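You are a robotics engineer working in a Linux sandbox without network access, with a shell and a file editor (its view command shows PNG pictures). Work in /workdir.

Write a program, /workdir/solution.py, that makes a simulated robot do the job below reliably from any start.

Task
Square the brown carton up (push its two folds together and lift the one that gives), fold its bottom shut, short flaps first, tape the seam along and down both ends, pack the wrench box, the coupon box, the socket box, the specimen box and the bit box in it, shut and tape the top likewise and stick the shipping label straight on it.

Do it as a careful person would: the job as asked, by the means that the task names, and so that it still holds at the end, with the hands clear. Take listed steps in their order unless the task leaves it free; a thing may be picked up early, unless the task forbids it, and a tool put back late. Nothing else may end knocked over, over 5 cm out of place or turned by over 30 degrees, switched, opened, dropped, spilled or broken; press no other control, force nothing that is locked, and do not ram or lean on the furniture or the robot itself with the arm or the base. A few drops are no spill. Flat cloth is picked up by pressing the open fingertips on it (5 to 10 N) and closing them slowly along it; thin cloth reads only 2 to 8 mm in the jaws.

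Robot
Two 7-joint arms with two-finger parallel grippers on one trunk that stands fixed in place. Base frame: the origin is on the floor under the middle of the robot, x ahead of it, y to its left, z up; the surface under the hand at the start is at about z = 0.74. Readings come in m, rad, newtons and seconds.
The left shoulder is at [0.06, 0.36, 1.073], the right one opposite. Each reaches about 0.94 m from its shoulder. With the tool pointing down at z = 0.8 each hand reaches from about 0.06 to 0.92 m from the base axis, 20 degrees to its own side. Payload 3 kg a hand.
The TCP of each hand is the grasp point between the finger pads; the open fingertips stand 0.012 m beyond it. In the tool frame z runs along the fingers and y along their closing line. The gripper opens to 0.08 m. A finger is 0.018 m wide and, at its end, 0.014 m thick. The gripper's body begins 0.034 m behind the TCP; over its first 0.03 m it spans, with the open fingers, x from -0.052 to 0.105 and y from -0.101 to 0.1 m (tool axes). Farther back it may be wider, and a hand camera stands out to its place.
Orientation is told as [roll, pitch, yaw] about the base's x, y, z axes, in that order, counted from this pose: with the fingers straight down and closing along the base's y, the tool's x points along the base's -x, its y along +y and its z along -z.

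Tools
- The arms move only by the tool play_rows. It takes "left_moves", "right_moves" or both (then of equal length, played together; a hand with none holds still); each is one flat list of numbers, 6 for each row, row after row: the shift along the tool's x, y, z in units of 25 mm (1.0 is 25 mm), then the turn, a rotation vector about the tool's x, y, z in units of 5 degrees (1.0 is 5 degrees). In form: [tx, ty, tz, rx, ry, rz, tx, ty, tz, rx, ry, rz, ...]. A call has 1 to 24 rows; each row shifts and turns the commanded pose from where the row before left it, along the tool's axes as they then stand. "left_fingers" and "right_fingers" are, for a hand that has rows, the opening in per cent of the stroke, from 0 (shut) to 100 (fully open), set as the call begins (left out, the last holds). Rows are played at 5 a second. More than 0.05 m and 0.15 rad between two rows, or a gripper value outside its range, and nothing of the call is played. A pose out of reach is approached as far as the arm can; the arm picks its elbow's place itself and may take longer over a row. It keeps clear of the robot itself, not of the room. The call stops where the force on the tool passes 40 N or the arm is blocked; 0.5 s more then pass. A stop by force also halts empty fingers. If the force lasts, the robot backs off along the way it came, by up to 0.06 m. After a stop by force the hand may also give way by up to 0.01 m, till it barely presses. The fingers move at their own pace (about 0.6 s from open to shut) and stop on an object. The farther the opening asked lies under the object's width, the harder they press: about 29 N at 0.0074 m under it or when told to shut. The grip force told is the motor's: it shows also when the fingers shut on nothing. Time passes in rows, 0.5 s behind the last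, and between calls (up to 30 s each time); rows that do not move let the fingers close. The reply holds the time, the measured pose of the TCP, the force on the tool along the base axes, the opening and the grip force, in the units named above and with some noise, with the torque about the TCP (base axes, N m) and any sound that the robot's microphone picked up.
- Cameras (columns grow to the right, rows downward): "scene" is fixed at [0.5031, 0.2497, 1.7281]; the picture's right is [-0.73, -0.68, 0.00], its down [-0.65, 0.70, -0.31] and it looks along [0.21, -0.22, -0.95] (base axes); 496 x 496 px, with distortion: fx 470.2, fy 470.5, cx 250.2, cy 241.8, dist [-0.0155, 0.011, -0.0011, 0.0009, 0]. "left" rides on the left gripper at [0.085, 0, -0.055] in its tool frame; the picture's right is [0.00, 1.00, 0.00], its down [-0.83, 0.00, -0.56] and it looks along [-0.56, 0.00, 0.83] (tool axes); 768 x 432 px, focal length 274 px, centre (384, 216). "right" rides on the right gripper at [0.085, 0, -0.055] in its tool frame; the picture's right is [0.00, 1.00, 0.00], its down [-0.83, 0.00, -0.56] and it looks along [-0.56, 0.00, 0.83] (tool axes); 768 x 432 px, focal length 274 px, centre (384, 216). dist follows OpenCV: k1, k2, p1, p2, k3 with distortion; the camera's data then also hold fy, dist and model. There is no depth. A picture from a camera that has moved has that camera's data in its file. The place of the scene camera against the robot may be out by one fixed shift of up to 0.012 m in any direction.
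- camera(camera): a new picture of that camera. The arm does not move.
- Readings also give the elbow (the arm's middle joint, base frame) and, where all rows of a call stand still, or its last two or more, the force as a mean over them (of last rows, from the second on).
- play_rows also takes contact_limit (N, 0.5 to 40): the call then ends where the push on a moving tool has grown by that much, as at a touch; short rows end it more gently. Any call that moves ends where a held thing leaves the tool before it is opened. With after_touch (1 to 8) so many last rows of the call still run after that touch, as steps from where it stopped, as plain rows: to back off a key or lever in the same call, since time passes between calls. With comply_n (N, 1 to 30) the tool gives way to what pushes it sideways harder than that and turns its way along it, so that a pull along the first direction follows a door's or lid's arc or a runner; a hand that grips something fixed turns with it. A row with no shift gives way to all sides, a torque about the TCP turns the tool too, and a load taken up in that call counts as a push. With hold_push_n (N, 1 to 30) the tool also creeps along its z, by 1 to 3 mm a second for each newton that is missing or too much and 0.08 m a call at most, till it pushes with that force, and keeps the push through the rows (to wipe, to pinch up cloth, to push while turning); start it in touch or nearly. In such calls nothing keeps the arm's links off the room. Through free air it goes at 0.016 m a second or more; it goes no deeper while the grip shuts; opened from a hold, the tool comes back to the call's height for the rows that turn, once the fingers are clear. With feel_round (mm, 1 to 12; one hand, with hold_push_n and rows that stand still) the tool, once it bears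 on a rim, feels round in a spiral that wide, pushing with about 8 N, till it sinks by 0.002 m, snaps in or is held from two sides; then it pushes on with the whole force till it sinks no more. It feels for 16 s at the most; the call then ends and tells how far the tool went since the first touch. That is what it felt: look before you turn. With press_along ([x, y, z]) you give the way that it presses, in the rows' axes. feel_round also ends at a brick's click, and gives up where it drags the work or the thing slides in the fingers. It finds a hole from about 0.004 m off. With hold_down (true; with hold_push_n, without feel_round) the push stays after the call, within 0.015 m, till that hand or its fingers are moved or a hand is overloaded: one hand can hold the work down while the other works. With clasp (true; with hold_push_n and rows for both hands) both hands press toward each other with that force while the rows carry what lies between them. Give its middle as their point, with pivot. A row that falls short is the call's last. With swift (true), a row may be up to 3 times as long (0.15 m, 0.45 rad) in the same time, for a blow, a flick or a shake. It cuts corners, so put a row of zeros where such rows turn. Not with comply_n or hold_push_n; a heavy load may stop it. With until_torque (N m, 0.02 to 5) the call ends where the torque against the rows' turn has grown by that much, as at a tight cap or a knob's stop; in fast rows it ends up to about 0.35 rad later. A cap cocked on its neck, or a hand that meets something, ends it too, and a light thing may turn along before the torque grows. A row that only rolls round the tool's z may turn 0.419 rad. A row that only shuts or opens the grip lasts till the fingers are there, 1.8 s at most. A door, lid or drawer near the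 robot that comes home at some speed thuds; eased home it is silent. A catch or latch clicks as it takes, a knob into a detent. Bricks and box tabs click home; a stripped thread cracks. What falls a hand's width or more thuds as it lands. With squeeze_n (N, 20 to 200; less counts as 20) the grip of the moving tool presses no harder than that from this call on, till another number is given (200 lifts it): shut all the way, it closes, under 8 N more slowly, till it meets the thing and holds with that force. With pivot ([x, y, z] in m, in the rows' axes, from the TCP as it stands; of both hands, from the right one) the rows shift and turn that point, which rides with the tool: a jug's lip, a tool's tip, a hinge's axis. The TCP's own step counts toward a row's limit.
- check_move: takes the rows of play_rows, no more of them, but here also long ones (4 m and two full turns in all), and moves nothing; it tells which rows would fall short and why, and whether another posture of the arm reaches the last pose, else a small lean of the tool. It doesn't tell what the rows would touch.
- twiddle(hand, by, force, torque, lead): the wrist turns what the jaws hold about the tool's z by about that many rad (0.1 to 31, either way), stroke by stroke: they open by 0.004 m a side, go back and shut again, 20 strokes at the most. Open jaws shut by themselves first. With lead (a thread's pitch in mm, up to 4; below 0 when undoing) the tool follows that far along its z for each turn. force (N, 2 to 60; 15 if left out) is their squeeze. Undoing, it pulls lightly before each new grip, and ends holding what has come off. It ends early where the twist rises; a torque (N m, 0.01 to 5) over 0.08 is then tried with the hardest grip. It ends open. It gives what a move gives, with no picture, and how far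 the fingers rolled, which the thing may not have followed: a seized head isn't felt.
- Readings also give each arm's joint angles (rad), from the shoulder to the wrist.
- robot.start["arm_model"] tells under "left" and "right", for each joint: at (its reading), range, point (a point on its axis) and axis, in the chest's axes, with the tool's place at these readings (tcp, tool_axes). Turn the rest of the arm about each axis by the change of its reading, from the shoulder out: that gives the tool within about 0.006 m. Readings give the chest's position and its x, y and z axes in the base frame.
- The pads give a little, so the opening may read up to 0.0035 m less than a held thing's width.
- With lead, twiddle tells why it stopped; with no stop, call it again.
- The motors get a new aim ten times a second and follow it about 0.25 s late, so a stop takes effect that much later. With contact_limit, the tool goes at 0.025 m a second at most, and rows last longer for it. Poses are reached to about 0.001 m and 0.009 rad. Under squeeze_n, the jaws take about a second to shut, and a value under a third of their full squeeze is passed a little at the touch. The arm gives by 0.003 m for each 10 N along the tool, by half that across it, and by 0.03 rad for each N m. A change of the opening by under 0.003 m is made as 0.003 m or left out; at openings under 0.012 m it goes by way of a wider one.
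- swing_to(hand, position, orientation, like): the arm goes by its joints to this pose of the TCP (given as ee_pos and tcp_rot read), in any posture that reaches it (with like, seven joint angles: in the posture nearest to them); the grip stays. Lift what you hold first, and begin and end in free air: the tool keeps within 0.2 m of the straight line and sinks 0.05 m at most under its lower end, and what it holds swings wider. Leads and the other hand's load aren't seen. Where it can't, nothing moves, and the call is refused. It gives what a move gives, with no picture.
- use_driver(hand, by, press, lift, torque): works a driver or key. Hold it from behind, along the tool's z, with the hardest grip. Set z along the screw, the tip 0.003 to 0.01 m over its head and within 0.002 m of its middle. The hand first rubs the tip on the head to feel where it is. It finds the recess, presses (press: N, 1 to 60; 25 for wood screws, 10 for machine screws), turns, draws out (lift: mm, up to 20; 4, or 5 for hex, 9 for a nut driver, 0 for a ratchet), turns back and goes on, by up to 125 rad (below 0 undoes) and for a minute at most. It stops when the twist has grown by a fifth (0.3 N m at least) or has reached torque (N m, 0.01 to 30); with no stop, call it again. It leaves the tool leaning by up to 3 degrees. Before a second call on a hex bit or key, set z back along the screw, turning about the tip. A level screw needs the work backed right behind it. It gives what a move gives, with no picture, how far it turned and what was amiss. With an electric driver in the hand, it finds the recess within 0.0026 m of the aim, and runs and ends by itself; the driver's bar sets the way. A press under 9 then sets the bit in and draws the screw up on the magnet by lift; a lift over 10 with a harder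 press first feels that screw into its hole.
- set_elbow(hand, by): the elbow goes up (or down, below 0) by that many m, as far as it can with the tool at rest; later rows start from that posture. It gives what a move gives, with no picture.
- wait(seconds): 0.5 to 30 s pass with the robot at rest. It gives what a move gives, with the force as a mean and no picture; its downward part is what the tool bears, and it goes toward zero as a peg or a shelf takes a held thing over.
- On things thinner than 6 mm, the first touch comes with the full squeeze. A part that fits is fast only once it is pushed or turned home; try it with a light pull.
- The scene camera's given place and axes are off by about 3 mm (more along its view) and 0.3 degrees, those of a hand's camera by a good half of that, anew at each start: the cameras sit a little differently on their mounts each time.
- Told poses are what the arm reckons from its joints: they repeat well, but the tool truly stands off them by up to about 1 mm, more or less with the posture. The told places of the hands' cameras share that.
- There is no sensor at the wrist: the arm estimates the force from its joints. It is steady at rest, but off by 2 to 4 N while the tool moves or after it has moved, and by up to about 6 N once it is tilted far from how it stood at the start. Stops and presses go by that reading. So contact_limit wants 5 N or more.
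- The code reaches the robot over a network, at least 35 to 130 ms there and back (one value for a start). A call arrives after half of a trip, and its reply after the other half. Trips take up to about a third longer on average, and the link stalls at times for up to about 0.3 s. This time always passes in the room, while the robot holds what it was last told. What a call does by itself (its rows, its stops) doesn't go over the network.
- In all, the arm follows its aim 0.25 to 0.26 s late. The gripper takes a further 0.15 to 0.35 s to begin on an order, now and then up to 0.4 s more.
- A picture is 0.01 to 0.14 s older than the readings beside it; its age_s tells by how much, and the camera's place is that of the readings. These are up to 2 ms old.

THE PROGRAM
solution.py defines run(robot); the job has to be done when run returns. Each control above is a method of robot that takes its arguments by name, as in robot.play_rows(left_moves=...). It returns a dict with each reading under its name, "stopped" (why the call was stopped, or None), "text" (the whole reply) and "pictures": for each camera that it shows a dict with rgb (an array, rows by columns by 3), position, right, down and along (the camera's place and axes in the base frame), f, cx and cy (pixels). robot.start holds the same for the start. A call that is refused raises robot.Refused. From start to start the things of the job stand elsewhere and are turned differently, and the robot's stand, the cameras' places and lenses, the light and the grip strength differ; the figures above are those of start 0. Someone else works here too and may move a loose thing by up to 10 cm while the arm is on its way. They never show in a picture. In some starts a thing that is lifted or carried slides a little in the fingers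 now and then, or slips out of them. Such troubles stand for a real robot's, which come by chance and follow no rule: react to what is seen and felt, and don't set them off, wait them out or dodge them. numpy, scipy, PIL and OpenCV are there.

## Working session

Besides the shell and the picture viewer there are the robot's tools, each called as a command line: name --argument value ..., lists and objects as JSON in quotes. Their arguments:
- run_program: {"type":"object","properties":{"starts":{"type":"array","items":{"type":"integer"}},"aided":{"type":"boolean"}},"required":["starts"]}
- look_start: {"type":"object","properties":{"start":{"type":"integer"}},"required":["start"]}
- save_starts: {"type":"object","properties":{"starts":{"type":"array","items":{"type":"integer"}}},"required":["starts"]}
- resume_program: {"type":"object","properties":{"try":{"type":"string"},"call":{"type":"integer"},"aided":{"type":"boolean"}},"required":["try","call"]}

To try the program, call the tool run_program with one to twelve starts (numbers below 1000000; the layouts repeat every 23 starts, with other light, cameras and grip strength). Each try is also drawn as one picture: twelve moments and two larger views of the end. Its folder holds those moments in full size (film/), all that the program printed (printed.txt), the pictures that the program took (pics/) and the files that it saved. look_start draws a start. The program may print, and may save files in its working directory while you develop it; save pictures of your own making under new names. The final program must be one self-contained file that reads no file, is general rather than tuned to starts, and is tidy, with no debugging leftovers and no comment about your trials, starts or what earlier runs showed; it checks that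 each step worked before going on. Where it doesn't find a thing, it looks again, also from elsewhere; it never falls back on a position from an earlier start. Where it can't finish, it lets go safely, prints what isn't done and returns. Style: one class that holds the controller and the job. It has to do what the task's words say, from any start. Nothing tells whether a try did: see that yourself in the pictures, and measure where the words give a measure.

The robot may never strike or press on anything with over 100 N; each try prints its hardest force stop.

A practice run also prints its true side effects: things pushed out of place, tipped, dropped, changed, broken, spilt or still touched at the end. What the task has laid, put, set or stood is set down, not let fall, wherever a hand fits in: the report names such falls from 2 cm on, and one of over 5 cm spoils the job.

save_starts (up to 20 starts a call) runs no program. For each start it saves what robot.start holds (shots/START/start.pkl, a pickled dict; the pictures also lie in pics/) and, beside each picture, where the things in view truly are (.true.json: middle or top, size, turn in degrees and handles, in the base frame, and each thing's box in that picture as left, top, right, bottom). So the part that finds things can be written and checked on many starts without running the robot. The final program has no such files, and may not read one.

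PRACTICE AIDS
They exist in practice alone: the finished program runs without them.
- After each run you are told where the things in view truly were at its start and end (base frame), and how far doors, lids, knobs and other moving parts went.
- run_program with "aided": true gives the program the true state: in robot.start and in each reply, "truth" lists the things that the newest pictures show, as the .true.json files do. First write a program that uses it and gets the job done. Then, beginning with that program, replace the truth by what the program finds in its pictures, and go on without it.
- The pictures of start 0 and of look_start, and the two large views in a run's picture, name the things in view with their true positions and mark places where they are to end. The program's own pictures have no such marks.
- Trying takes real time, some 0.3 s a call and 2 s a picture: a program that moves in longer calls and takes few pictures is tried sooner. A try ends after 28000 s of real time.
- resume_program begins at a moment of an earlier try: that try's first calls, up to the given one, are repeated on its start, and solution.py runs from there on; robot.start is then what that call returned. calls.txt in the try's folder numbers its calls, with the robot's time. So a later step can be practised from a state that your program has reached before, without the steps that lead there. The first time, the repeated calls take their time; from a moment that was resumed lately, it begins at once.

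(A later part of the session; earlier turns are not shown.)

```bash
cd /workdir && cat src/c_vision.py && sed -n 1,330p src/d_job.py
```

```text
    # Seeing

    def look(self, hand):
        """Take a picture; an open hand at rest is free, so its told place is set right."""
        if self.gap(hand) > OPEN - 0.002:
            self.told[hand] = shift(*difference(self.told[hand], self.pose(hand))[0]) @ self.told[hand]
        picture = self.robot.camera(camera=hand)["pictures"][hand]
        return make_view(picture, self.pose(hand), self.gap(hand))

    def search(self, what, hands, see, movers=None):
        """Look with these hands till see finds something in the views, also from elsewhere."""
        for step in (None, (0, 0, 0.05), (-0.06, 0, 0.02), (0.1, 0, 0)):
            if step:
                self.move({hand: [self.reachable(hand, shift(*step) @ self.told[hand])]
                           for hand in movers or hands}, settle=2)
            found = see([self.look(hand) for hand in hands])
            if found:
                return found
        raise RuntimeError(f"{what} is not to be seen")

    def see_carton(self, views, *shapes, span=0.04):
        """Place the carton by the first shape; tell whether it matches better than the others."""
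        for reach in ((span, 250 * span), (0.16, 45)):
            frame, (match,) = fit(shapes[0], views, self.carton, *reach)
            if match > 0.145:
                if any(fit(other, views, frame, 0.002, 0.5)[1][0] > match for other in shapes[1:]):
                    return False
                self.carton = frame
                return True
        return False

    def see_held_carton(self, views, face):
        """The holding hand's camera is too near to tell a shut carton, but helps to place it."""
        shut = carton_shape(face, 90, 90)
        if not self.see_carton(views[1:], shut, span=0.02):
            return False
        self.carton = fit(shut, views, self.carton, 0.01, 3)[0]
        return True

    def box_top(self, name):
        frame, (length, width, height) = self.boxes[name]
        return patch(frame, (-length / 2, length / 2), (-width / 2, width / 2), TABLE + height)

    def see_box(self, views, name):
        """Look for a box where it was, then everywhere, lying on any of its faces."""
        def match(size, guess, *reach):
            return fit(box_shape(size), views, guess, *reach, [(box_shape(size, 0.004), colour)])

        (length, width, height), colour, _ = BOXES[name]
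        others = [self.box_top(other) for other in self.boxes if other != name]
        views = [blanked(view, others) for view in views]
        searches = [(size, place(0.74, 0.26, 0), 0.22, 90) for size in
                    ((length, width, height), (length, height, width), (width, height, length))]
        if name in self.boxes:
            searches.insert(0, (*self.boxes[name][::-1], 0.01, 12))
        for size, *where in searches:
            frame, matches = match(size, *where)
            if matches[1] > 0.3 and matches @ (1, 0.1) > 0.22:
                self.boxes[name] = match(size, frame, 0.006, 6)[0], size
                return True
        return False

    def see_gun(self, views):
        middle = shift(0.15, -0.04)
        edges = handle_shape() + circle(ROLL_AT, HUB, ROLL_TOP) + circle(ROLL_AT, ROLL, ROLL_TOP)
        red = handle_shape(0.004) + circle(ROLL_AT, HUB - 0.008, ROLL_TOP)
        for y, *reach in ((-0.47, 0.16, 45), (-0.47, 0.22, 180), (-0.1, 0.22, 180)):
            frame, matches = fit(moved(middle, edges), views, place(0.74, y, 10), *reach,
                                 [(moved(middle, red), RED)])
            if np.all(matches > (0.2, 0.55)):
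                self.gun = frame @ middle
                return True
        return False

    def see_fallen_gun(self, views):
        """Place the gun however it rests; return the frame under its roll and that rest."""
        roll, fits = find_roll(views)[0], []
        for rest, yaw in itertools.product(range(len(GUN_RESTS)), range(0, 360, 60)):
            guess = roll @ turn(Z, yaw)
            edges, paints = fallen_gun_shape(rest, apply(np.linalg.inv(guess), views[-1]["eye"]))
            fits.append((*fit(edges, views, guess, 0.04, 30, paints), rest))
        frame, matches, rest = max(fits, key=lambda found: found[1] @ (3, 1, 1))
        if matches[1] < 0.25:
            return None
        self.gun = frame @ GUN_RESTS[rest]
        return frame, rest

    def see_label(self, views):
        feeder = level((-0.02, 0.06), (-0.044, 0.044), LABEL_HEIGHT)
        frame, matches = fit(label_shape(LABEL_HEIGHT), views, place(0.88, -0.33, 0), 0.16, 45,
                             [(label_shape(LABEL_HEIGHT, 0.002), WHITE), (feeder, DARK)])
        if np.all(matches > (0.22, 0.4, 0.2)):
            self.label = frame
            return True
        return False

    def flank(self, height):
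        """Hold the open hands to both sides of the carton, their cameras looking at it."""
        self.go_both(place(*self.carton[:2, 3], 0), [shift(0, 0.16, height) @ CAMERA_OUTSIDE],
                     fingers=OPEN, settle=2)

    def find_carton(self, *shapes):
        """Place the carton by the first shape, and return the views that showed it."""
        return self.search("the carton", HANDS, lambda views: self.see_carton(views, *shapes) and views)

    def survey(self):
        self.go_both(np.eye(4), [OVERLOOK], fingers=OPEN, settle=2)
        self.carton = place(0.71, -0.01, 0)
        missing = {"the flat carton": lambda views: self.see_carton(views, flat_shape(), span=0.14),
                   "the tape gun": lambda views: self.see_gun(views[1:]),
                   "the label": lambda views: self.see_label(views[1:])}
        for name in BOXES:
            missing[f"the {name} box"] = lambda views, name=name: self.see_box(views[:1], name)

        def see_all(views):
            for what in [what for what, see in missing.items() if see(views)]:
                del missing[what]
            return not missing

        try:
            self.search("something", HANDS, see_all)
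        except RuntimeError as trouble:
            raise RuntimeError(f"{', '.join(missing)}: {trouble}") from trouble

    def clutter(self, *without):
        """Points on the tops of the things that stand round the carton."""
        parts = [self.box_top(name) for name in self.boxes if name not in without]
        roll = patch(np.eye(4), (-ROLL, ROLL), (-ROLL, ROLL), ROLL_TOP + 0.003)
        roll = roll[np.hypot(roll[:, 0], roll[:, 1]) < ROLL + 0.002]
        parts += [apply(self.gun @ shift(*ROLL_AT), roll),
                  patch(self.gun, HANDLE_ENDS, (HANDLE_Y - 0.012, HANDLE_Y + 0.012), 0.788),
                  patch(self.gun, (-0.06, ROLLER), (-ROLLER, 0.025), ROLL_TOP + 0.003),
                  patch(self.label, (-0.026, 0.092), (-0.06, 0.06), LABEL_HEIGHT)]
        return np.vstack(parts)

    def work_carton(self, action, height, before, *after):
        """Act till the carton, seen from this height, has the first of the shapes after."""
        def see(views):
            self.carton = goal
            if self.see_carton(views, *after):
                return "done"
            self.carton = start
            return self.see_carton(views, before) and "not done"

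        for _ in range(3):
            start = self.carton
            if not self.attempt(action):
                for hand in HANDS:
                    self.withdraw(hand)
            goal = self.carton
            self.flank(height)
            if self.search("the carton", HANDS, see) == "done":
                return
        raise RuntimeError(f"{action.__name__} leaves the carton as it was")

    # Squaring the carton up

    def at_fold(self, hand, y, z):
        """The pose in which the inner edge of the fingertips is at (y, z) of the flat carton."""
        pose = self.leaning(7) @ shift(FINGER_HALF, 0, -TIP)
        return shift(0, y, z) @ (pose if hand == LEFT else mirror(pose))

    def squaring_place(self):
        """Where the flat carton leaves the hands room at both folds."""
        things = self.clutter()
        sheet = [((-HALF_TUBE, RIGHT_FOLD, 0), (HALF_TUBE, LEFT_FOLD, 1))]
        hands = (self.at_fold(LEFT, LEFT_FOLD + 0.014, 0.742),
                 self.at_fold(RIGHT, RIGHT_FOLD - 0.014, 0.748))
        room_now = min(room(self.carton, sheet, things), 0.01)

        def cost(frame):
            x, y = frame[:2, 3]
            at_folds = min(self.hand_room(frame @ hand, 0.04, things) for hand in hands)
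            on_the_way = min(room(between(self.carton, frame, part), sheet, things)
                             for part in (0.3, 0.6, 1))
            return (np.hypot(x - 0.68, y + 0.02) + 0.001 * abs(yaw_of(frame))
                    + 10 * max(0.015 - at_folds, 0) + 5 * max(room_now - on_the_way, 0))

        best = min((place(x, y, yaw_of(self.carton) * part) for part in (0, 0.5, 1)
                    for x in np.arange(0.62, 0.73, 0.02) for y in np.arange(-0.06, 0.05, 0.02)),
                   key=cost)
        return best if cost(best) < cost(self.carton) - 0.025 else None

    def drag_flat(self, goal):
        things = self.clutter()
        options = [shift(x, y, 0.7615) @ CAMERA_BEHIND for x in (0, -0.035) for y in (-0.2, -0.18)]
        grips = {LEFT: shift(0, 0.05, 0.7595) @ CAMERA_BEHIND,
                 RIGHT: max(options, key=lambda grip: min(
                     self.hand_room(self.carton @ grip, 0.04, things), 0.015))}

        def follow(frames, **options):
            self.move({hand: [frame @ grips[hand] for frame in frames] for hand in HANDS}, **options)

        follow([shift(-0.03, 0, 0.16) @ self.carton], fingers=OPEN, settle=2)
        self.find_carton(flat_shape())
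        follow([shift(z=0.02) @ self.carton], fingers=0.04)
        follow([self.carton], step=0.008, settle=1)
        follow([between(self.carton, goal, part / 4) for part in (1, 2, 3, 4)], step=0.01, settle=2)
        self.spread(0.01, 0.03)
        self.spread(0.07, 0.15)
        self.carton = goal

    def raise_walls(self):
        """Push the folds together, lift the right one and bend the walls past square."""
        def folds(pairs, **options):
            self.move({hand: [self.carton @ self.at_fold(hand, *pair[i]) for pair in pairs]
                       for i, hand in enumerate(HANDS)}, **options)

        def corner(angle, crease, rise):
            sin, cos = sin_cos(angle)
            return crease - 2 * HALF_W * cos, 0.7425 + 2 * HALF_W * sin + rise

        def left_crease(angle):
            """The rising left wall meets the hand's body, which shoves the carton aside."""
            sin, cos = sin_cos(angle)
            return LEFT_FOLD + min(-BOARD * sin, -0.0337 - (BOARD - 0.0612 * cos) / sin)

        left, right = LEFT_FOLD, RIGHT_FOLD
        folds([((left + 0.012, 0.83), (right - 0.014, 0.83))], fingers=OPEN, settle=2)
        self.find_carton(flat_shape())
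        folds([((left + 0.012, 0.79), (right - 0.014, 0.79))], fingers=0.04)
        folds([((left + 0.012, 0.75), (right - 0.014, 0.754))], step=0.015, settle=1)
        folds([((left + 0.012, 0.7437), (right - 0.014, 0.748))], step=0.002, settle=1)
        folds([((left - 0.005, 0.7437), (right + 0.006, 0.748))], step=0.005, settle=2)
        folds([((left - 0.006, 0.7437), (right + 0.008, 0.758)),
               ((left - 0.007, 0.7437), (right + 0.013, 0.773))], step=0.003, settle=2)
        folds([((left, 0.7437), corner(angle, left_crease(angle) - 2 * HALF_L + 0.005,
                                      np.interp(angle, (65, 88), (0, -0.003))))
               for angle in sweep(9, 95, 3)], settle=1)
        self.go(LEFT, self.carton @ self.at_fold(LEFT, left + 0.014, 0.755), step=0.005)
        self.go(LEFT, self.carton @ self.at_fold(LEFT, left + 0.11, 0.9))
        self.carton = self.carton @ shift(0, left_crease(95) + 0.005 - left)

        def bend(angles, rises):
            poses = [self.at_fold(RIGHT, *corner(angle, -HALF_L, np.interp(angle, *rises)))
                     for angle in angles]
            self.go(RIGHT, *(self.carton @ pose for pose in poses))

        bend(sweep(95, 135, 2), ((95, 135), (-0.003, 0.001)))
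        self.wait(7)
        bend(sweep(135, 90, 3), ((90, 110, 135), (0.012, 0.005, 0.003)))
        self.go_by(RIGHT, 0, 0, 0.03, step=0.008)
        self.spread(0.05, 0.08)

    def open_tube(self):
        goal = self.squaring_place()
        if goal is not None:
            self.drag_flat(goal)
        self.raise_walls()

    def square_up(self):
        self.work_carton(self.open_tube, 1.05, flat_shape(), *map(lying_shape, (0, -12, 12)))

    # Turning the carton over between both hands

    def turn_over(self, half, grip, lift, angles, tilts, goal):
        """Clasp the walls at grip, turn the carton about y and set it down with the grip at goal."""
        def clasp(frame, out, part):
            angle = angles[0] + (angles[1] - angles[0]) * part
            tilt = np.interp(part, *tilts)
            edge = np.copysign(FINGER_HALF, tilt)
            pose = (turn(Y, angle) @ shift(0, half + out, edge) @ self.leaning(90 - tilt)
                    @ shift(edge, 0, -TIP))
            return frame @ pose, frame @ mirror(pose)

        def follow(steps, **options):
            self.move(dict(zip(HANDS, zip(*(clasp(*step) for step in steps)))), **options)

        def at_height(frame, z):
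            return shift(z=z - frame[2, 3]) @ frame

        squeeze = -0.004
        follow([(at_height(grip, 0.99), 0.06, 0)], fingers=0.05)
        follow([(grip, 0.025, 0), (grip, 0.006, 0)])
        follow([(grip, squeeze, 0)], step=0.003, settle=2)
        follow([(at_height(grip, lift), squeeze, 0)], step=0.02, settle=1)
        parts = np.linspace(0, 1, int(abs(angles[1] - angles[0]) / 6.6) + 1)[1:]
        follow([(at_height(between(grip, goal, part), lift), squeeze, part) for part in parts],
               swing=8.4, settle=2)
        follow([(shift(z=0.01) @ goal, squeeze, 1)], step=0.02, settle=1)
        follow([(shift(z=-0.002) @ goal, squeeze, 1)], step=0.004, settle=2)
        follow([(goal, 0.006, 1)], step=0.005)
        follow([(shift(z=0.02) @ goal, 0.026, 1), (at_height(goal, 1.0), 0.05, 1)])

    def stand_up(self):
        """Stand the carton on its top flaps, its length across the table."""
        goal = place(0.665, -0.06, 0)
        self.turn_over(OUTER_L, self.carton @ shift(0.005, 0, 0.838), 0.915, (-35, 55),
                       ((0, 1), (47, 47)), goal @ shift(0.025, 0, 0.86))
        self.carton = goal @ turn(Z, 90)

    def flip(self):
        tilts = ((0, 0.22, 0.39, 0.56, 0.72, 0.89, 1), (-40, -30, -20, -10, 10, 35, 47))
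        self.go_both(self.carton, [shift(-0.03, 0.26, 1.03) @ CAMERA_BEHIND])
        self.turn_over(OUTER_W, self.carton @ shift(z=0.836), 0.91, (180, 0), tilts,
                       WORKPLACE @ shift(z=0.8195))
        self.carton = WORKPLACE

    def turn_upright(self):
        taped = taped_shape(BOTTOM_FACE)
        self.work_carton(self.flip, 1.05, taped, carton_shape(TOP_FACE, 0, 0), taped)

    # The bottom

    def fold_bottom_short_flaps(self):
        hand = turn(X, -30) @ CAMERA_BEHIND
        tips = [(0, -OPEN / 2 - offset, TIP) for offset in (0, FINGER_THICK)]
        hinge = np.array([0, HALF_L, BOTTOM_FACE - 2 * BOARD])

        def pose(angle, press, radius=None):
            radius = radius or np.interp(angle, (0, 60, 90, 130), (0.055, 0.045, 0.04, 0.034))
            return self.on_flap(hinge, Y, angle, radius, hand, tips, press)

        frame = self.carton @ turn(Z, -90)
        self.spread(0.06, 0)
        self.go_both(frame, [pose(0, -0.06, 0.14), pose(0, -0.03, 0.1), pose(0, -0.01)], fingers=OPEN)
        self.go_both(frame, [pose(angle, 0.002) for angle in sweep(0, 160)])
        self.wait(10)
        self.go_both(frame, [pose(angle, -0.001) for angle in sweep(160, 70)])
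        self.spread(0.07, 0.12)

    def carry_round(self):
        """Carry the carton round by a long flap till its length points away from the robot."""
        pinch = shift(0, -HALF_W - BOARD / 2, 0.97) @ CAMERA_BEHIND
        start = self.carton
        self.move({LEFT: [shift(0.65, 0.27, 1.08) @ CAMERA_OUTSIDE],
                   RIGHT: [shift(z=0.08) @ start @ pinch]}, fingers=0.04)
        self.go(RIGHT, start @ pinch)
        self.set_fingers(RIGHT, 0)
        self.go_by(RIGHT, 0, 0, 0.02, step=0.01)
        self.go(RIGHT, *(shift(z=0.02) @ between(start, WORKPLACE, part) @ pinch
                         for part in np.linspace(0, 1, 14)))
        self.go(RIGHT, WORKPLACE @ pinch, step=0.007, settle=2)

    def turn_lengthwise(self):
        for _ in range(4):
            self.attempt(self.carry_round)
            self.carton = place(*self.told[RIGHT][:2, 3], yaw_of(self.told[RIGHT]) % 360 - 180)
            self.carton = self.carton @ shift(0, HALF_W + BOARD / 2)
            self.set_fingers(RIGHT, 0.04)
            self.go_by(RIGHT, 0, 0, 0.08)
            self.go_by(RIGHT, 0, -0.08, 0.04)
            self.flank(1.1)
            self.find_carton(carton_shape(BOTTOM_FACE, 92, 0))
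            if near(self.carton, WORKPLACE, 0.015, 7):
                return
        raise RuntimeError("could not turn the carton lengthwise")

    def fold_bottom_long_flaps(self):
        def pose(angle, press, radius=0.06):
            return self.on_long_flap(BOTTOM_FACE, angle, radius, 40, press)

        self.go_both(self.carton, [pose(0, -0.05, 0.13), pose(0, -0.01)], fingers=OPEN)
        self.go_both(self.carton, [pose(angle, 0.001 + angle * 2e-5) for angle in sweep(0, 90)])
        self.wait(10)
        self.go_both(self.carton, [pose(angle, -0.002) for angle in sweep(90, 40)])
        self.spread(0.1, 0.08)

    def hold_shut(self, face):
        """Press both long flaps down with the left hand astride the seam."""
        astride = self.carton @ shift(-0.065, 0, face + 0.009) @ turn(Y, -16) @ CAMERA_BEHIND
        self.go_by(RIGHT, 0, -0.14, 0)
        self.go(LEFT, shift(z=0.09) @ astride, fingers=0.05)
        self.go(LEFT, astride, step=0.012, settle=2)

    def shut_bottom(self):
        """Fold the bottom flaps and leave the left hand holding the long ones down."""
        def shapes(shorts, longs):
            return [carton_shape(BOTTOM_FACE, *angles) for angles in itertools.product(shorts, longs)]

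        standing, short_in = shapes((0, 92), [0])
        self.work_carton(self.stand_up, 1.1, lying_shape(0), standing)
        self.work_carton(self.fold_bottom_short_flaps, 1.1, standing,
                         *shapes((92, (92, 0), (0, 92)), [0]))
        self.turn_lengthwise()
        self.work_carton(self.fold_bottom_long_flaps, 1.08, short_in,
                         *shapes([92], (52, (52, 0), (0, 52))))
        self.hold_shut(BOTTOM_FACE)

    # Taping

    def find_gun(self):
        """Place the gun from close by, following it if it lies elsewhere now."""
        for _ in range(3):
            expected = self.gun
            self.go(RIGHT, *(self.reachable(RIGHT, shift(x, 0, z) @ self.gun @ GUN_GRIP)
                             for x, z in ((0, 0.2), (-0.03, 0.11))), fingers=OPEN, settle=2)
            self.search("the tape gun", [RIGHT], self.see_gun)
            if near(self.gun, expected, 0.04, 15):
                return

    def has_gun(self):
        return self.gap(RIGHT) > HANDLE_WIDTH / 2 and self.reading["right_grasp_force"] > 8

    def grip_handle(self, grip):
        self.go(RIGHT, shift(z=0.05) @ grip, fingers=0.06)
        self.go(RIGHT, grip, step=0.02, settle=1, contact_limit=10)
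        self.set_fingers(RIGHT, 0)
        if not self.holds(RIGHT, HANDLE_WIDTH):
            self.set_fingers(RIGHT, 0.06)
            raise RuntimeError("the fingers missed the gun's handle")

    def take_gun(self):
        """Pick the gun up; return how its handle looked in the fingers before the lift."""
        grip = self.gun @ GUN_GRIP
        self.grip_handle(grip)
        marks = handle_marks(self.look(RIGHT))
        self.go(RIGHT, *(shift(z=z) @ grip for z in (0.005, 0.015, 0.03, 0.05, 0.075, 0.1)), GUN_LEVEL)
        return marks

    def fetch_gun(self, face):
        """Bring the gun over the carton's far end, checking that it sits as taken."""
        self.gun_home = self.gun
        self.find_gun()
        self.gun_home = self.gun
        marks = self.take_gun()
        self.go(RIGHT, self.gun_pose(0.64, -0.3, face + 0.06, 0),
                self.carton @ self.gun_pose(GUN_END - 0.03, -0.14, face + 0.05, -3),
                self.carton @ self.gun_pose(GUN_END + 0.014, 0, face + 0.03, -6), settle=2)
        if np.any(np.abs(handle_marks(self.look(RIGHT)) - marks) > (6, 14)):
            raise RuntimeError("the gun has slid in the fingers")

    def leave_seam(self):
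        """Bring the right hand, if it is on its side for taping, off the carton and level."""
        hand = self.told[RIGHT]
        if hand[2, 2] > -0.6:
            if hand[1, 3] > -0.26:
                away = 0.02 * np.sign(hand[0, 3] - self.carton[0, 3])
                self.go(RIGHT, *(self.reachable(RIGHT, shift(away, y, z) @ hand)
                                 for y, z in ((0, 0.02), (-0.2, 0.08))),
                        self.gun_pose(0.62, -0.3, 0.95, -10))
            self.go(RIGHT, GUN_LEVEL)

    def lay_gun_down(self):
        grip = self.gun_home @ GUN_GRIP
        self.leave_seam()
        self.go(RIGHT, *(shift(z=z) @ grip for z in (0.1, 0.07, 0.045, 0.025, 0.012)))
        self.touch(RIGHT, shift(z=-0.001) @ grip)
        self.set_fingers(RIGHT, 0.06)
        self.go(RIGHT, shift(z=0.06) @ grip)
        self.gun = self.gun_home
        self.find_gun()
        self.go(RIGHT, self.reachable(RIGHT, shift(z=0.2) @ grip))
        if near(self.gun, self.gun_home, 0.04, 20):
            self.gun_home = None

    def poking(self, points, yaws=range(-60, 151, 30), gap=0, enough=0.05):
        """Poses of the right hand with its tips at the points, turned and leant to have room."""
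        things = np.vstack([patch(self.label, (-0.05, 0.092), (-0.06, 0.06), LABEL_HEIGHT),
                            patch(self.told[LEFT], (-0.08, 0.12), (-0.15, 0.15), -0.07),
                            *(patch(self.carton, (-OUTER_L, OUTER_L), (-OUTER_W, OUTER_W), z)
                              for z in (0.86, BOTTOM_FACE))])
        options = []
        for ahead, inward, yaw in itertools.product((0, 15, 30, 45), (0, 15, 30), yaws):
            hand = turn(X, inward) @ turn(Y, -ahead) @ turn(Z, yaw) @ CAMERA_BEHIND @ shift(z=-TIP)
            poses = [shift(*point) @ hand for point in points]
            if all(self.within_reach(RIGHT, pose) for pose in poses):
                free = min(enough, *(self.hand_room(pose, gap, things) for pose in poses))
                options.append((free - 0.0003 * np.hypot(ahead, inward) - 0.00002 * abs(yaw), poses))
        if not options:
            raise RuntimeError("the tape gun is out of reach")
        return max(options, key=lambda option: option[0])[1]

    def turn_toward(self, pose, above, height=1.12, **options):
```

```bash
cd /workdir && sed -n 330,620p src/d_job.py
```

```text
    def turn_toward(self, pose, above, height=1.12, **options):
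        """Bring the right hand that far above the pose, turning it the way that its wrist can."""
        start, end = ((yaw_of(hand) - 50) % 360 - 130 for hand in (self.told[RIGHT], pose))
        self.go(RIGHT, *(shift(0.6, -0.44, height) @ turn(Z, yaw) @ CAMERA_BEHIND
                         for yaw in np.linspace(start, end, 3)), **options)
        self.go(RIGHT, self.reachable(RIGHT, shift(z=above) @ pose), settle=2, **options)

    def way_round_carton(self, frame):
        corners = [self.carton @ shift(x, y) for x, y in ((0.13, -0.145), (0, -0.22))]
        return [spot for spot in corners if spot[1, 3] < frame[1, 3]]

    def right_gun(self, frame, rest):
        """Lead a gun that stands on edge into the clear, and lean it over onto its plate."""
        def holding(spot, lean=0):
            foot = place(*spot[:2, 3], 25) @ shift(top @ ahead[:3, 0], 0.028 * side, TABLE + 0.003)
            return (foot @ turn(X, -side * lean) @ shift(0, -0.028 * side, top[2] - TABLE)
                    @ CAMERA_BEHIND)

        top = apply(GUN_RESTS[rest], ROLL_RIM if rest == UPRIGHT else PLATE_RIM)
        ahead = turn(Z, 0 if -65 < yaw_of(frame) < 115 else 180)
        side = -np.sign(GUN_RESTS[rest][:3, 2] @ ahead[:3, 1])
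        grip = self.poking([apply(frame, top) - TIP * Z], [yaw_of(frame @ ahead)], OPEN, 0.01)[0]
        self.turn_toward(grip, 0.15, fingers=OPEN)
        self.go(RIGHT, grip, step=0.02, settle=1, contact_limit=10)
        self.set_fingers(RIGHT, 0)
        if self.gap(RIGHT) < 0.001:
            raise RuntimeError("the fingers missed the tape gun")
        goal = IN_THE_CLEAR @ shift(0, -0.075 * side)
        way = [grip, *map(holding, self.way_round_carton(frame)), holding(goal)]
        self.go(RIGHT, *(shift(z=0.05) @ pose for pose in way), holding(goal, 20), holding(goal, 45),
                step=0.015, settle=2)
        self.set_fingers(RIGHT, OPEN)

    def drag_gun(self, frame):
        """Press on the roll and draw the gun round the carton into the clear."""
        spots = [frame, *self.way_round_carton(frame), IN_THE_CLEAR]
        poses = self.poking([apply(spot, (0, 0, ROLL_TOP)) for spot in spots])
        self.turn_toward(poses[0], 0.22, fingers=0.02)
        self.go(RIGHT, shift(z=0.025) @ poses[0], contact_limit=10)
        if not self.touch(RIGHT, shift(z=-0.01) @ poses[0]):
            raise RuntimeError("the fingers missed the tape gun")
        sunk = shift(z=self.told[RIGHT][2, 3] - poses[0][2, 3] - 0.004)
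        self.go(RIGHT, *(sunk @ pose for pose in poses), step=0.012, settle=2)

    def handle_grip(self, x, yaw):
        """The hand pointing down at the handle, turned by that much against the gun."""
        spot = apply(self.gun, (x, HANDLE_Y, GUN_HEIGHT))
        return shift(*spot) @ turn(Z, yaw_of(self.gun) + yaw) @ CAMERA_BEHIND

    def turn_gun(self, rest):
        """Lift the gun and lay it down again with its handle toward the robot."""
        grip = self.handle_grip(-0.202 if rest == PLATE_UP else -0.18,
                                0 if -100 < yaw_of(self.gun) < 130 else 180)
        goal = IN_THE_CLEAR @ GUN_RESTS[rest] @ np.linalg.inv(self.gun) @ grip
        self.turn_toward(grip, 0.2, fingers=0.06)
        self.grip_handle(grip)
        self.go_by(RIGHT, 0, 0, 0.15, step=0.02)
        self.turn_toward(goal, 0.05, height=0.92, step=0.02)
        self.touch(RIGHT, shift(z=-0.001) @ goal)
        self.set_fingers(RIGHT, 0.06)

    def swing_gun(self):
        """Hang the gun loosely by its handle's end, turn it round and lay it on its plate."""
        def laying(angle):
            sin, cos = sin_cos(angle)
            spot = shift(ROLLER - length * sin, HANDLE_Y, TABLE + length * cos + 0.03 * sin)
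            return IN_THE_CLEAR @ GUN_RESTS[PLATE_DOWN] @ spot @ turn(Y, -20) @ aim(-Z, X)

        length = ROLLER - HANDLE_ENDS[0] - 0.014
        grip = self.handle_grip(ROLLER - length, 0)
        self.turn_toward(grip, 0.2, fingers=0.06)
        self.grip_handle(grip)
        self.set_fingers(RIGHT, self.gap(RIGHT) - 0.002)
        self.go(RIGHT, shift(0.15, 0, 0.34) @ grip, step=0.015, settle=5)
        self.turn_toward(laying(5), 0.04, step=0.02)
        self.go(RIGHT, *map(laying, sweep(5, 90, 4)), step=0.012, settle=2)
        self.set_fingers(RIGHT, 0.06)

    def find_fallen_gun(self):
        for lookout in LOOKOUTS:
            self.turn_toward(lookout, 0, fingers=OPEN)
            self.attempt(self.unwind, RIGHT)
            view = self.look(RIGHT)
            roll, match = find_roll([view])
            if match > 0.2:
                above = shift(z=1.02) @ place(roll[0, 3], min(roll[1, 3] - 0.1, -0.3), 50)
                self.go(RIGHT, self.reachable(RIGHT, above @ CAMERA_BEHIND), settle=2)
                found = self.see_fallen_gun([view, self.look(RIGHT)])
                if found:
                    return found
        raise RuntimeError("the tape gun is not to be seen")

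    def recover_gun(self):
        """Look for a fallen gun and take the next step toward holding it again."""
        self.leave_seam()
        frame, rest = self.find_fallen_gun()
        handy = (self.gun_home, IN_THE_CLEAR @ GUN_RESTS[PLATE_DOWN])
        if any(near(self.gun, spot, 0.08, 30) for spot in handy):
            self.find_gun()
            self.take_gun()
        elif rest not in (PLATE_DOWN, PLATE_UP):
            self.right_gun(frame, rest)
        elif not near(frame, IN_THE_CLEAR, 0.07, 180):
            self.drag_gun(frame)
        elif rest == PLATE_UP and abs(yaw_of(frame)) < 30:
            self.swing_gun()
        else:
            self.turn_gun(rest)

    def put_gun_back(self):
        """Lay the gun where it was taken, getting it back first if it has fallen."""
        for _ in range(10):
            if not self.has_gun():
                self.withdraw(RIGHT)
                self.attempt(self.recover_gun)
            if self.has_gun():
                self.attempt(self.lay_gun_down)
            if self.gun_home is None:
                return
        self.withdraw(RIGHT)
        raise RuntimeError("could not put the tape gun back")

    @staticmethod
    def gun_pose(x, y, z, lean, longer=0.0):
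        """The hand that holds the gun upright with its roller at this point."""
        gun = shift(x, y, z) @ turn(Y, lean) @ aim(-Y, -Z)
        return gun @ shift(-longer, 0, -GUN_HEIGHT) @ GUN_GRIP

    def is_taped(self, face):
        """Tell whether tape, more orange than the card, lies along the seam and down both ends."""
        def shows_tape(view, frame, side):
            tape, card = (sample(view, view["colours"], patch(frame, (-0.006, 0.006), ys, 0))
                          for ys in (np.sort([0.002 * side, 0.012 * side]),
                                     np.sort([0.04 * side, 0.06 * side])))
            tints = [np.median(colours @ (0, 1, -1)) for colours in (tape, card) if len(colours)]
            return len(tints) < 2 or tints[0] - tints[1] > 0.13

        self.flank(face + 0.14)
        views = self.find_carton(taped_shape(face))
        spots = [(view, shift(x, 0, face), side)
                 for view, side in zip(views, (1, -1)) for x in np.linspace(-0.09, 0.09, 5)]
        self.move({
            LEFT: [self.carton @ shift(-0.13, 0.1, face + 0.1) @ turn(Z, 45) @ CAMERA_OUTSIDE],
            RIGHT: [self.carton @ shift(0.12, -0.11, face + 0.07) @ turn(Z, -135) @ CAMERA_OUTSIDE],
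        }, settle=2)
        for hand, yaw in ((LEFT, 180), (RIGHT, 0)):
            end = turn(Z, yaw) @ shift(OUTER_L, 0, face - 0.025) @ turn(Y, 90)
            spots.append((self.look(hand), end, -1))
        self.flank(face + 0.14)
        return all(shows_tape(view, self.carton @ spot, side) for view, spot, side in spots)

    def roll(self, face, points, step=0.006):
        """Lead the roller through points (x, z, lean) of the seam; return how far the arm gives."""
        self.go(RIGHT, *(self.carton @ self.gun_pose(x, 0, face + z, lean, self.gun_longer)
                         for x, z, lean in points), step=step, swing=3, settle=2)
        return difference(self.told[RIGHT], self.pose(RIGHT))[0]

    def feel(self, face, point, inward):
        """Press the roller in at a point till the arm gives; return the depth and the give."""
        def press(depth):
            return self.roll(face, [point + depth * inward[[0, 2, 1]]], 0.004) @ inward

        free = press(-0.005)
        for depth in (0.002, 0.005, 0.008, 0.011):
            give = free - press(depth)
            if give > 0.0017:
                break
        return depth, give

    def start_strip(self, face):
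        """Roll tape up the far end and onto the seam.

        The gun twists in the fingers if the roller catches on an edge, so it goes round the
        edges with clearance, and how far the roller stands out is felt on the top. On a wall
        the grip yields as well, so the hand closes in all the way to keep the roller pressed.
        """
        self.fetch_gun(face)
        self.gun_longer = 0.0
        self.roll(face, [(GUN_END + 0.014, -0.062, -3)], 0.025)
        self.roll(face, [(GUN_END - 0.007, -0.062, 0)])
        self.roll(face, [(GUN_END - 0.015, 0, 0), (GUN_END - 0.015, ROLLER + 0.002, 0)], 0.004)
        depth, give = self.feel(face, (OUTER_L - 0.008, ROLLER, 0), -Z)
        if give < 0.001:
            raise RuntimeError("the gun's roller does not meet the carton")
        self.gun_longer = give - depth
        self.roll(face, [(OUTER_L - 0.012, ON_TOP, 0), (OUTER_L - 0.06, ON_TOP, 0)])
        if self.gap(RIGHT) > HANDLE_WIDTH + 0.005:
            raise RuntimeError("the gun has twisted in the fingers")

    def finish_strip(self, face):
        """With the left hand beside the seam, roll on and down the near end, and tear off."""
        hold = self.carton @ self.on_long_flap(face, 90, 0.025, 45, 0.006)
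        self.go_by(LEFT, 0, 0, 0.03)
        self.go(LEFT, self.carton @ shift(-0.06, 0.14, face + 0.08) @ turn(Z, 45) @ CAMERA_OUTSIDE)
        self.go(LEFT, shift(0, 0.03, 0.03) @ hold, shift(z=0.01) @ hold, fingers=OPEN)
        self.go(LEFT, hold, step=0.005, settle=1)
        self.roll(face, [(0, ON_TOP, -5), (-0.055, ON_TOP, -20), (-HALF_L, ON_TOP, -35)])
        self.roll(face, [(0.003 - GUN_END, ROLLER - 0.004, -45), (-0.003 - GUN_END, 0.002, -55),
                         (-0.005 - GUN_END, -0.008, -65)], 0.004)
        depth, _ = self.feel(face, (-GUN_END, -0.012, -65), X)
        wall = depth - GUN_END
        self.roll(face, [(wall + 0.001, -0.03, -65), (wall + 0.002, -0.065, -65)])
        tearing = [(-GUN_END - 0.012 * k, 0.002 * k - 0.065, 5 * k - 65) for k in range(1, 10)]
        self.roll(face, tearing, 0.012)

    def press_again(self, hold):
        """Renew the left hand's press on the flaps, which a stop lets off."""
        self.go_by(LEFT, 0, 0, 0.012, settle=3)
        self.told[LEFT] = self.pose(LEFT)
        self.go(LEFT, hold, step=0.005, settle=2)

    def tape_seam(self, face):
        """Tape the seam that the left hand holds shut; lay another strip if one falls short."""
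        for _ in range(5):
            self.go(RIGHT, self.carton @ shift(0.04, -0.2, face + 0.1) @ mirror(CAMERA_OUTSIDE),
                    fingers=OPEN, settle=2)
            self.search("the carton held shut", HANDS,
                        lambda views: self.see_held_carton(views, face), movers=[RIGHT])
            hold = self.told[LEFT]
            if self.gun_home is not None or not self.attempt(self.start_strip, face):
                self.put_gun_back()
                self.press_again(hold)
                continue
            self.attempt(self.finish_strip, face)
            self.go_by(LEFT, 0, 0, 0.02)
            self.go_by(LEFT, 0, 0.1, 0.08)
            self.attempt(self.put_gun_back)
            if self.is_taped(face):
                return
            self.hold_shut(face)
        raise RuntimeError("the tape does not cover the seam and both ends")

    # Packing

    def splay_long_flaps(self):
        def pose(angle, radius, tilt, press):
            return self.on_long_flap(TOP_FACE, angle, radius, tilt, press, inside=True)

        self.go_both(self.carton, [pose(0, 0.11, 15, -0.01)], fingers=0.05, settle=1)
        self.go_both(self.carton, [pose(0, 0.07, 15, -0.01), pose(0, 0.055, 15, -0.004)], step=0.015)
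        self.go_both(self.carton, [pose(-angle, 0.055 + angle / 14000, 15 + angle / 9, 0.002)
                                   for angle in sweep(0, 140, 7.5)])
        self.wait(10)
        self.go_both(self.carton, [pose(-angle, 0.045, 25, -0.002) for angle in sweep(140, 70, 10)])
        self.spread(0.03, 0.1)

    def obstacles(self, *without):
        """Points on what stands round the boxes."""
        return np.vstack([
            self.clutter(*without),
            patch(self.carton, (-HALF_L, HALF_L), (HALF_W, HALF_W + FLAP), TOP_FACE),
            *(patch(self.carton, (x, x), (-HALF_W, HALF_W), z)
              for x in (-OUTER_L, OUTER_L) for z in np.arange(0.76, 0.92, 0.01))])

    def plan_grasp(self, name, *ignored):
        """The grasp of a box that leaves the hand the most room, here and in the carton."""
        frame, (length, width, height) = self.boxes[name]
        things = self.obstacles(name, *ignored)
        things = things[np.hypot(*(things[:, :2] - frame[:2, 3]).T) < 0.2]
        grasps = []
        for quarter, lean, slack, offset in itertools.product(
                range(4), range(-30, 31, 5), (0.018, 0.01), (0, -0.015, 0.015)):
            across, along = (length, width) if quarter % 2 else (width, length)
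            pose = (frame @ turn(Z, 90 * quarter) @ shift(offset, 0, TABLE + height - 0.012)
                    @ turn(Y, lean) @ aim(-Z, X) @ shift(z=-TIP))
            camera_side = (yaw_of(frame) + 90 * quarter + 90) % 360 - 90
            if (across < 0.064 and 0 <= camera_side <= 235
                    and 0.012 < abs(BOXES[name][2][0]) - offset < 0.051
                    and apply(pose, (0.11, 0, -0.046))[2] > TABLE + 0.012
                    and self.within_reach(LEFT, shift(z=0.05) @ pose)
                    and self.within_reach(LEFT, pose)):
                free = self.hand_room(pose, across + slack, things)
                merit = min(free, 0.008) + 0.3 * slack - 0.0001 * abs(lean) - 0.2 * abs(offset)
                dip = (along / 2 + abs(offset)) * sin_cos(abs(lean))[0]
                grasps.append({"merit": merit, "free": free, "pose": pose, "width": across,
                               "opening": across + slack, "offset": offset, "dip": dip})
        if not grasps:
            raise RuntimeError(f"the {name} box is out of reach")
        return max(grasps, key=lambda grasp: grasp["merit"])

    def find_box(self, name):
        """Place the named box and the others that are in view."""
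        def see(views):
            for other in self.boxes:
                top = self.box_top(other)
                if other != name and len(sample(views[0], views[0]["free"], top)) > 0.9 * len(top):
                    self.see_box(views, other)
            return self.see_box(views, name)

        self.search(f"the {name} box", [LEFT], see)
```

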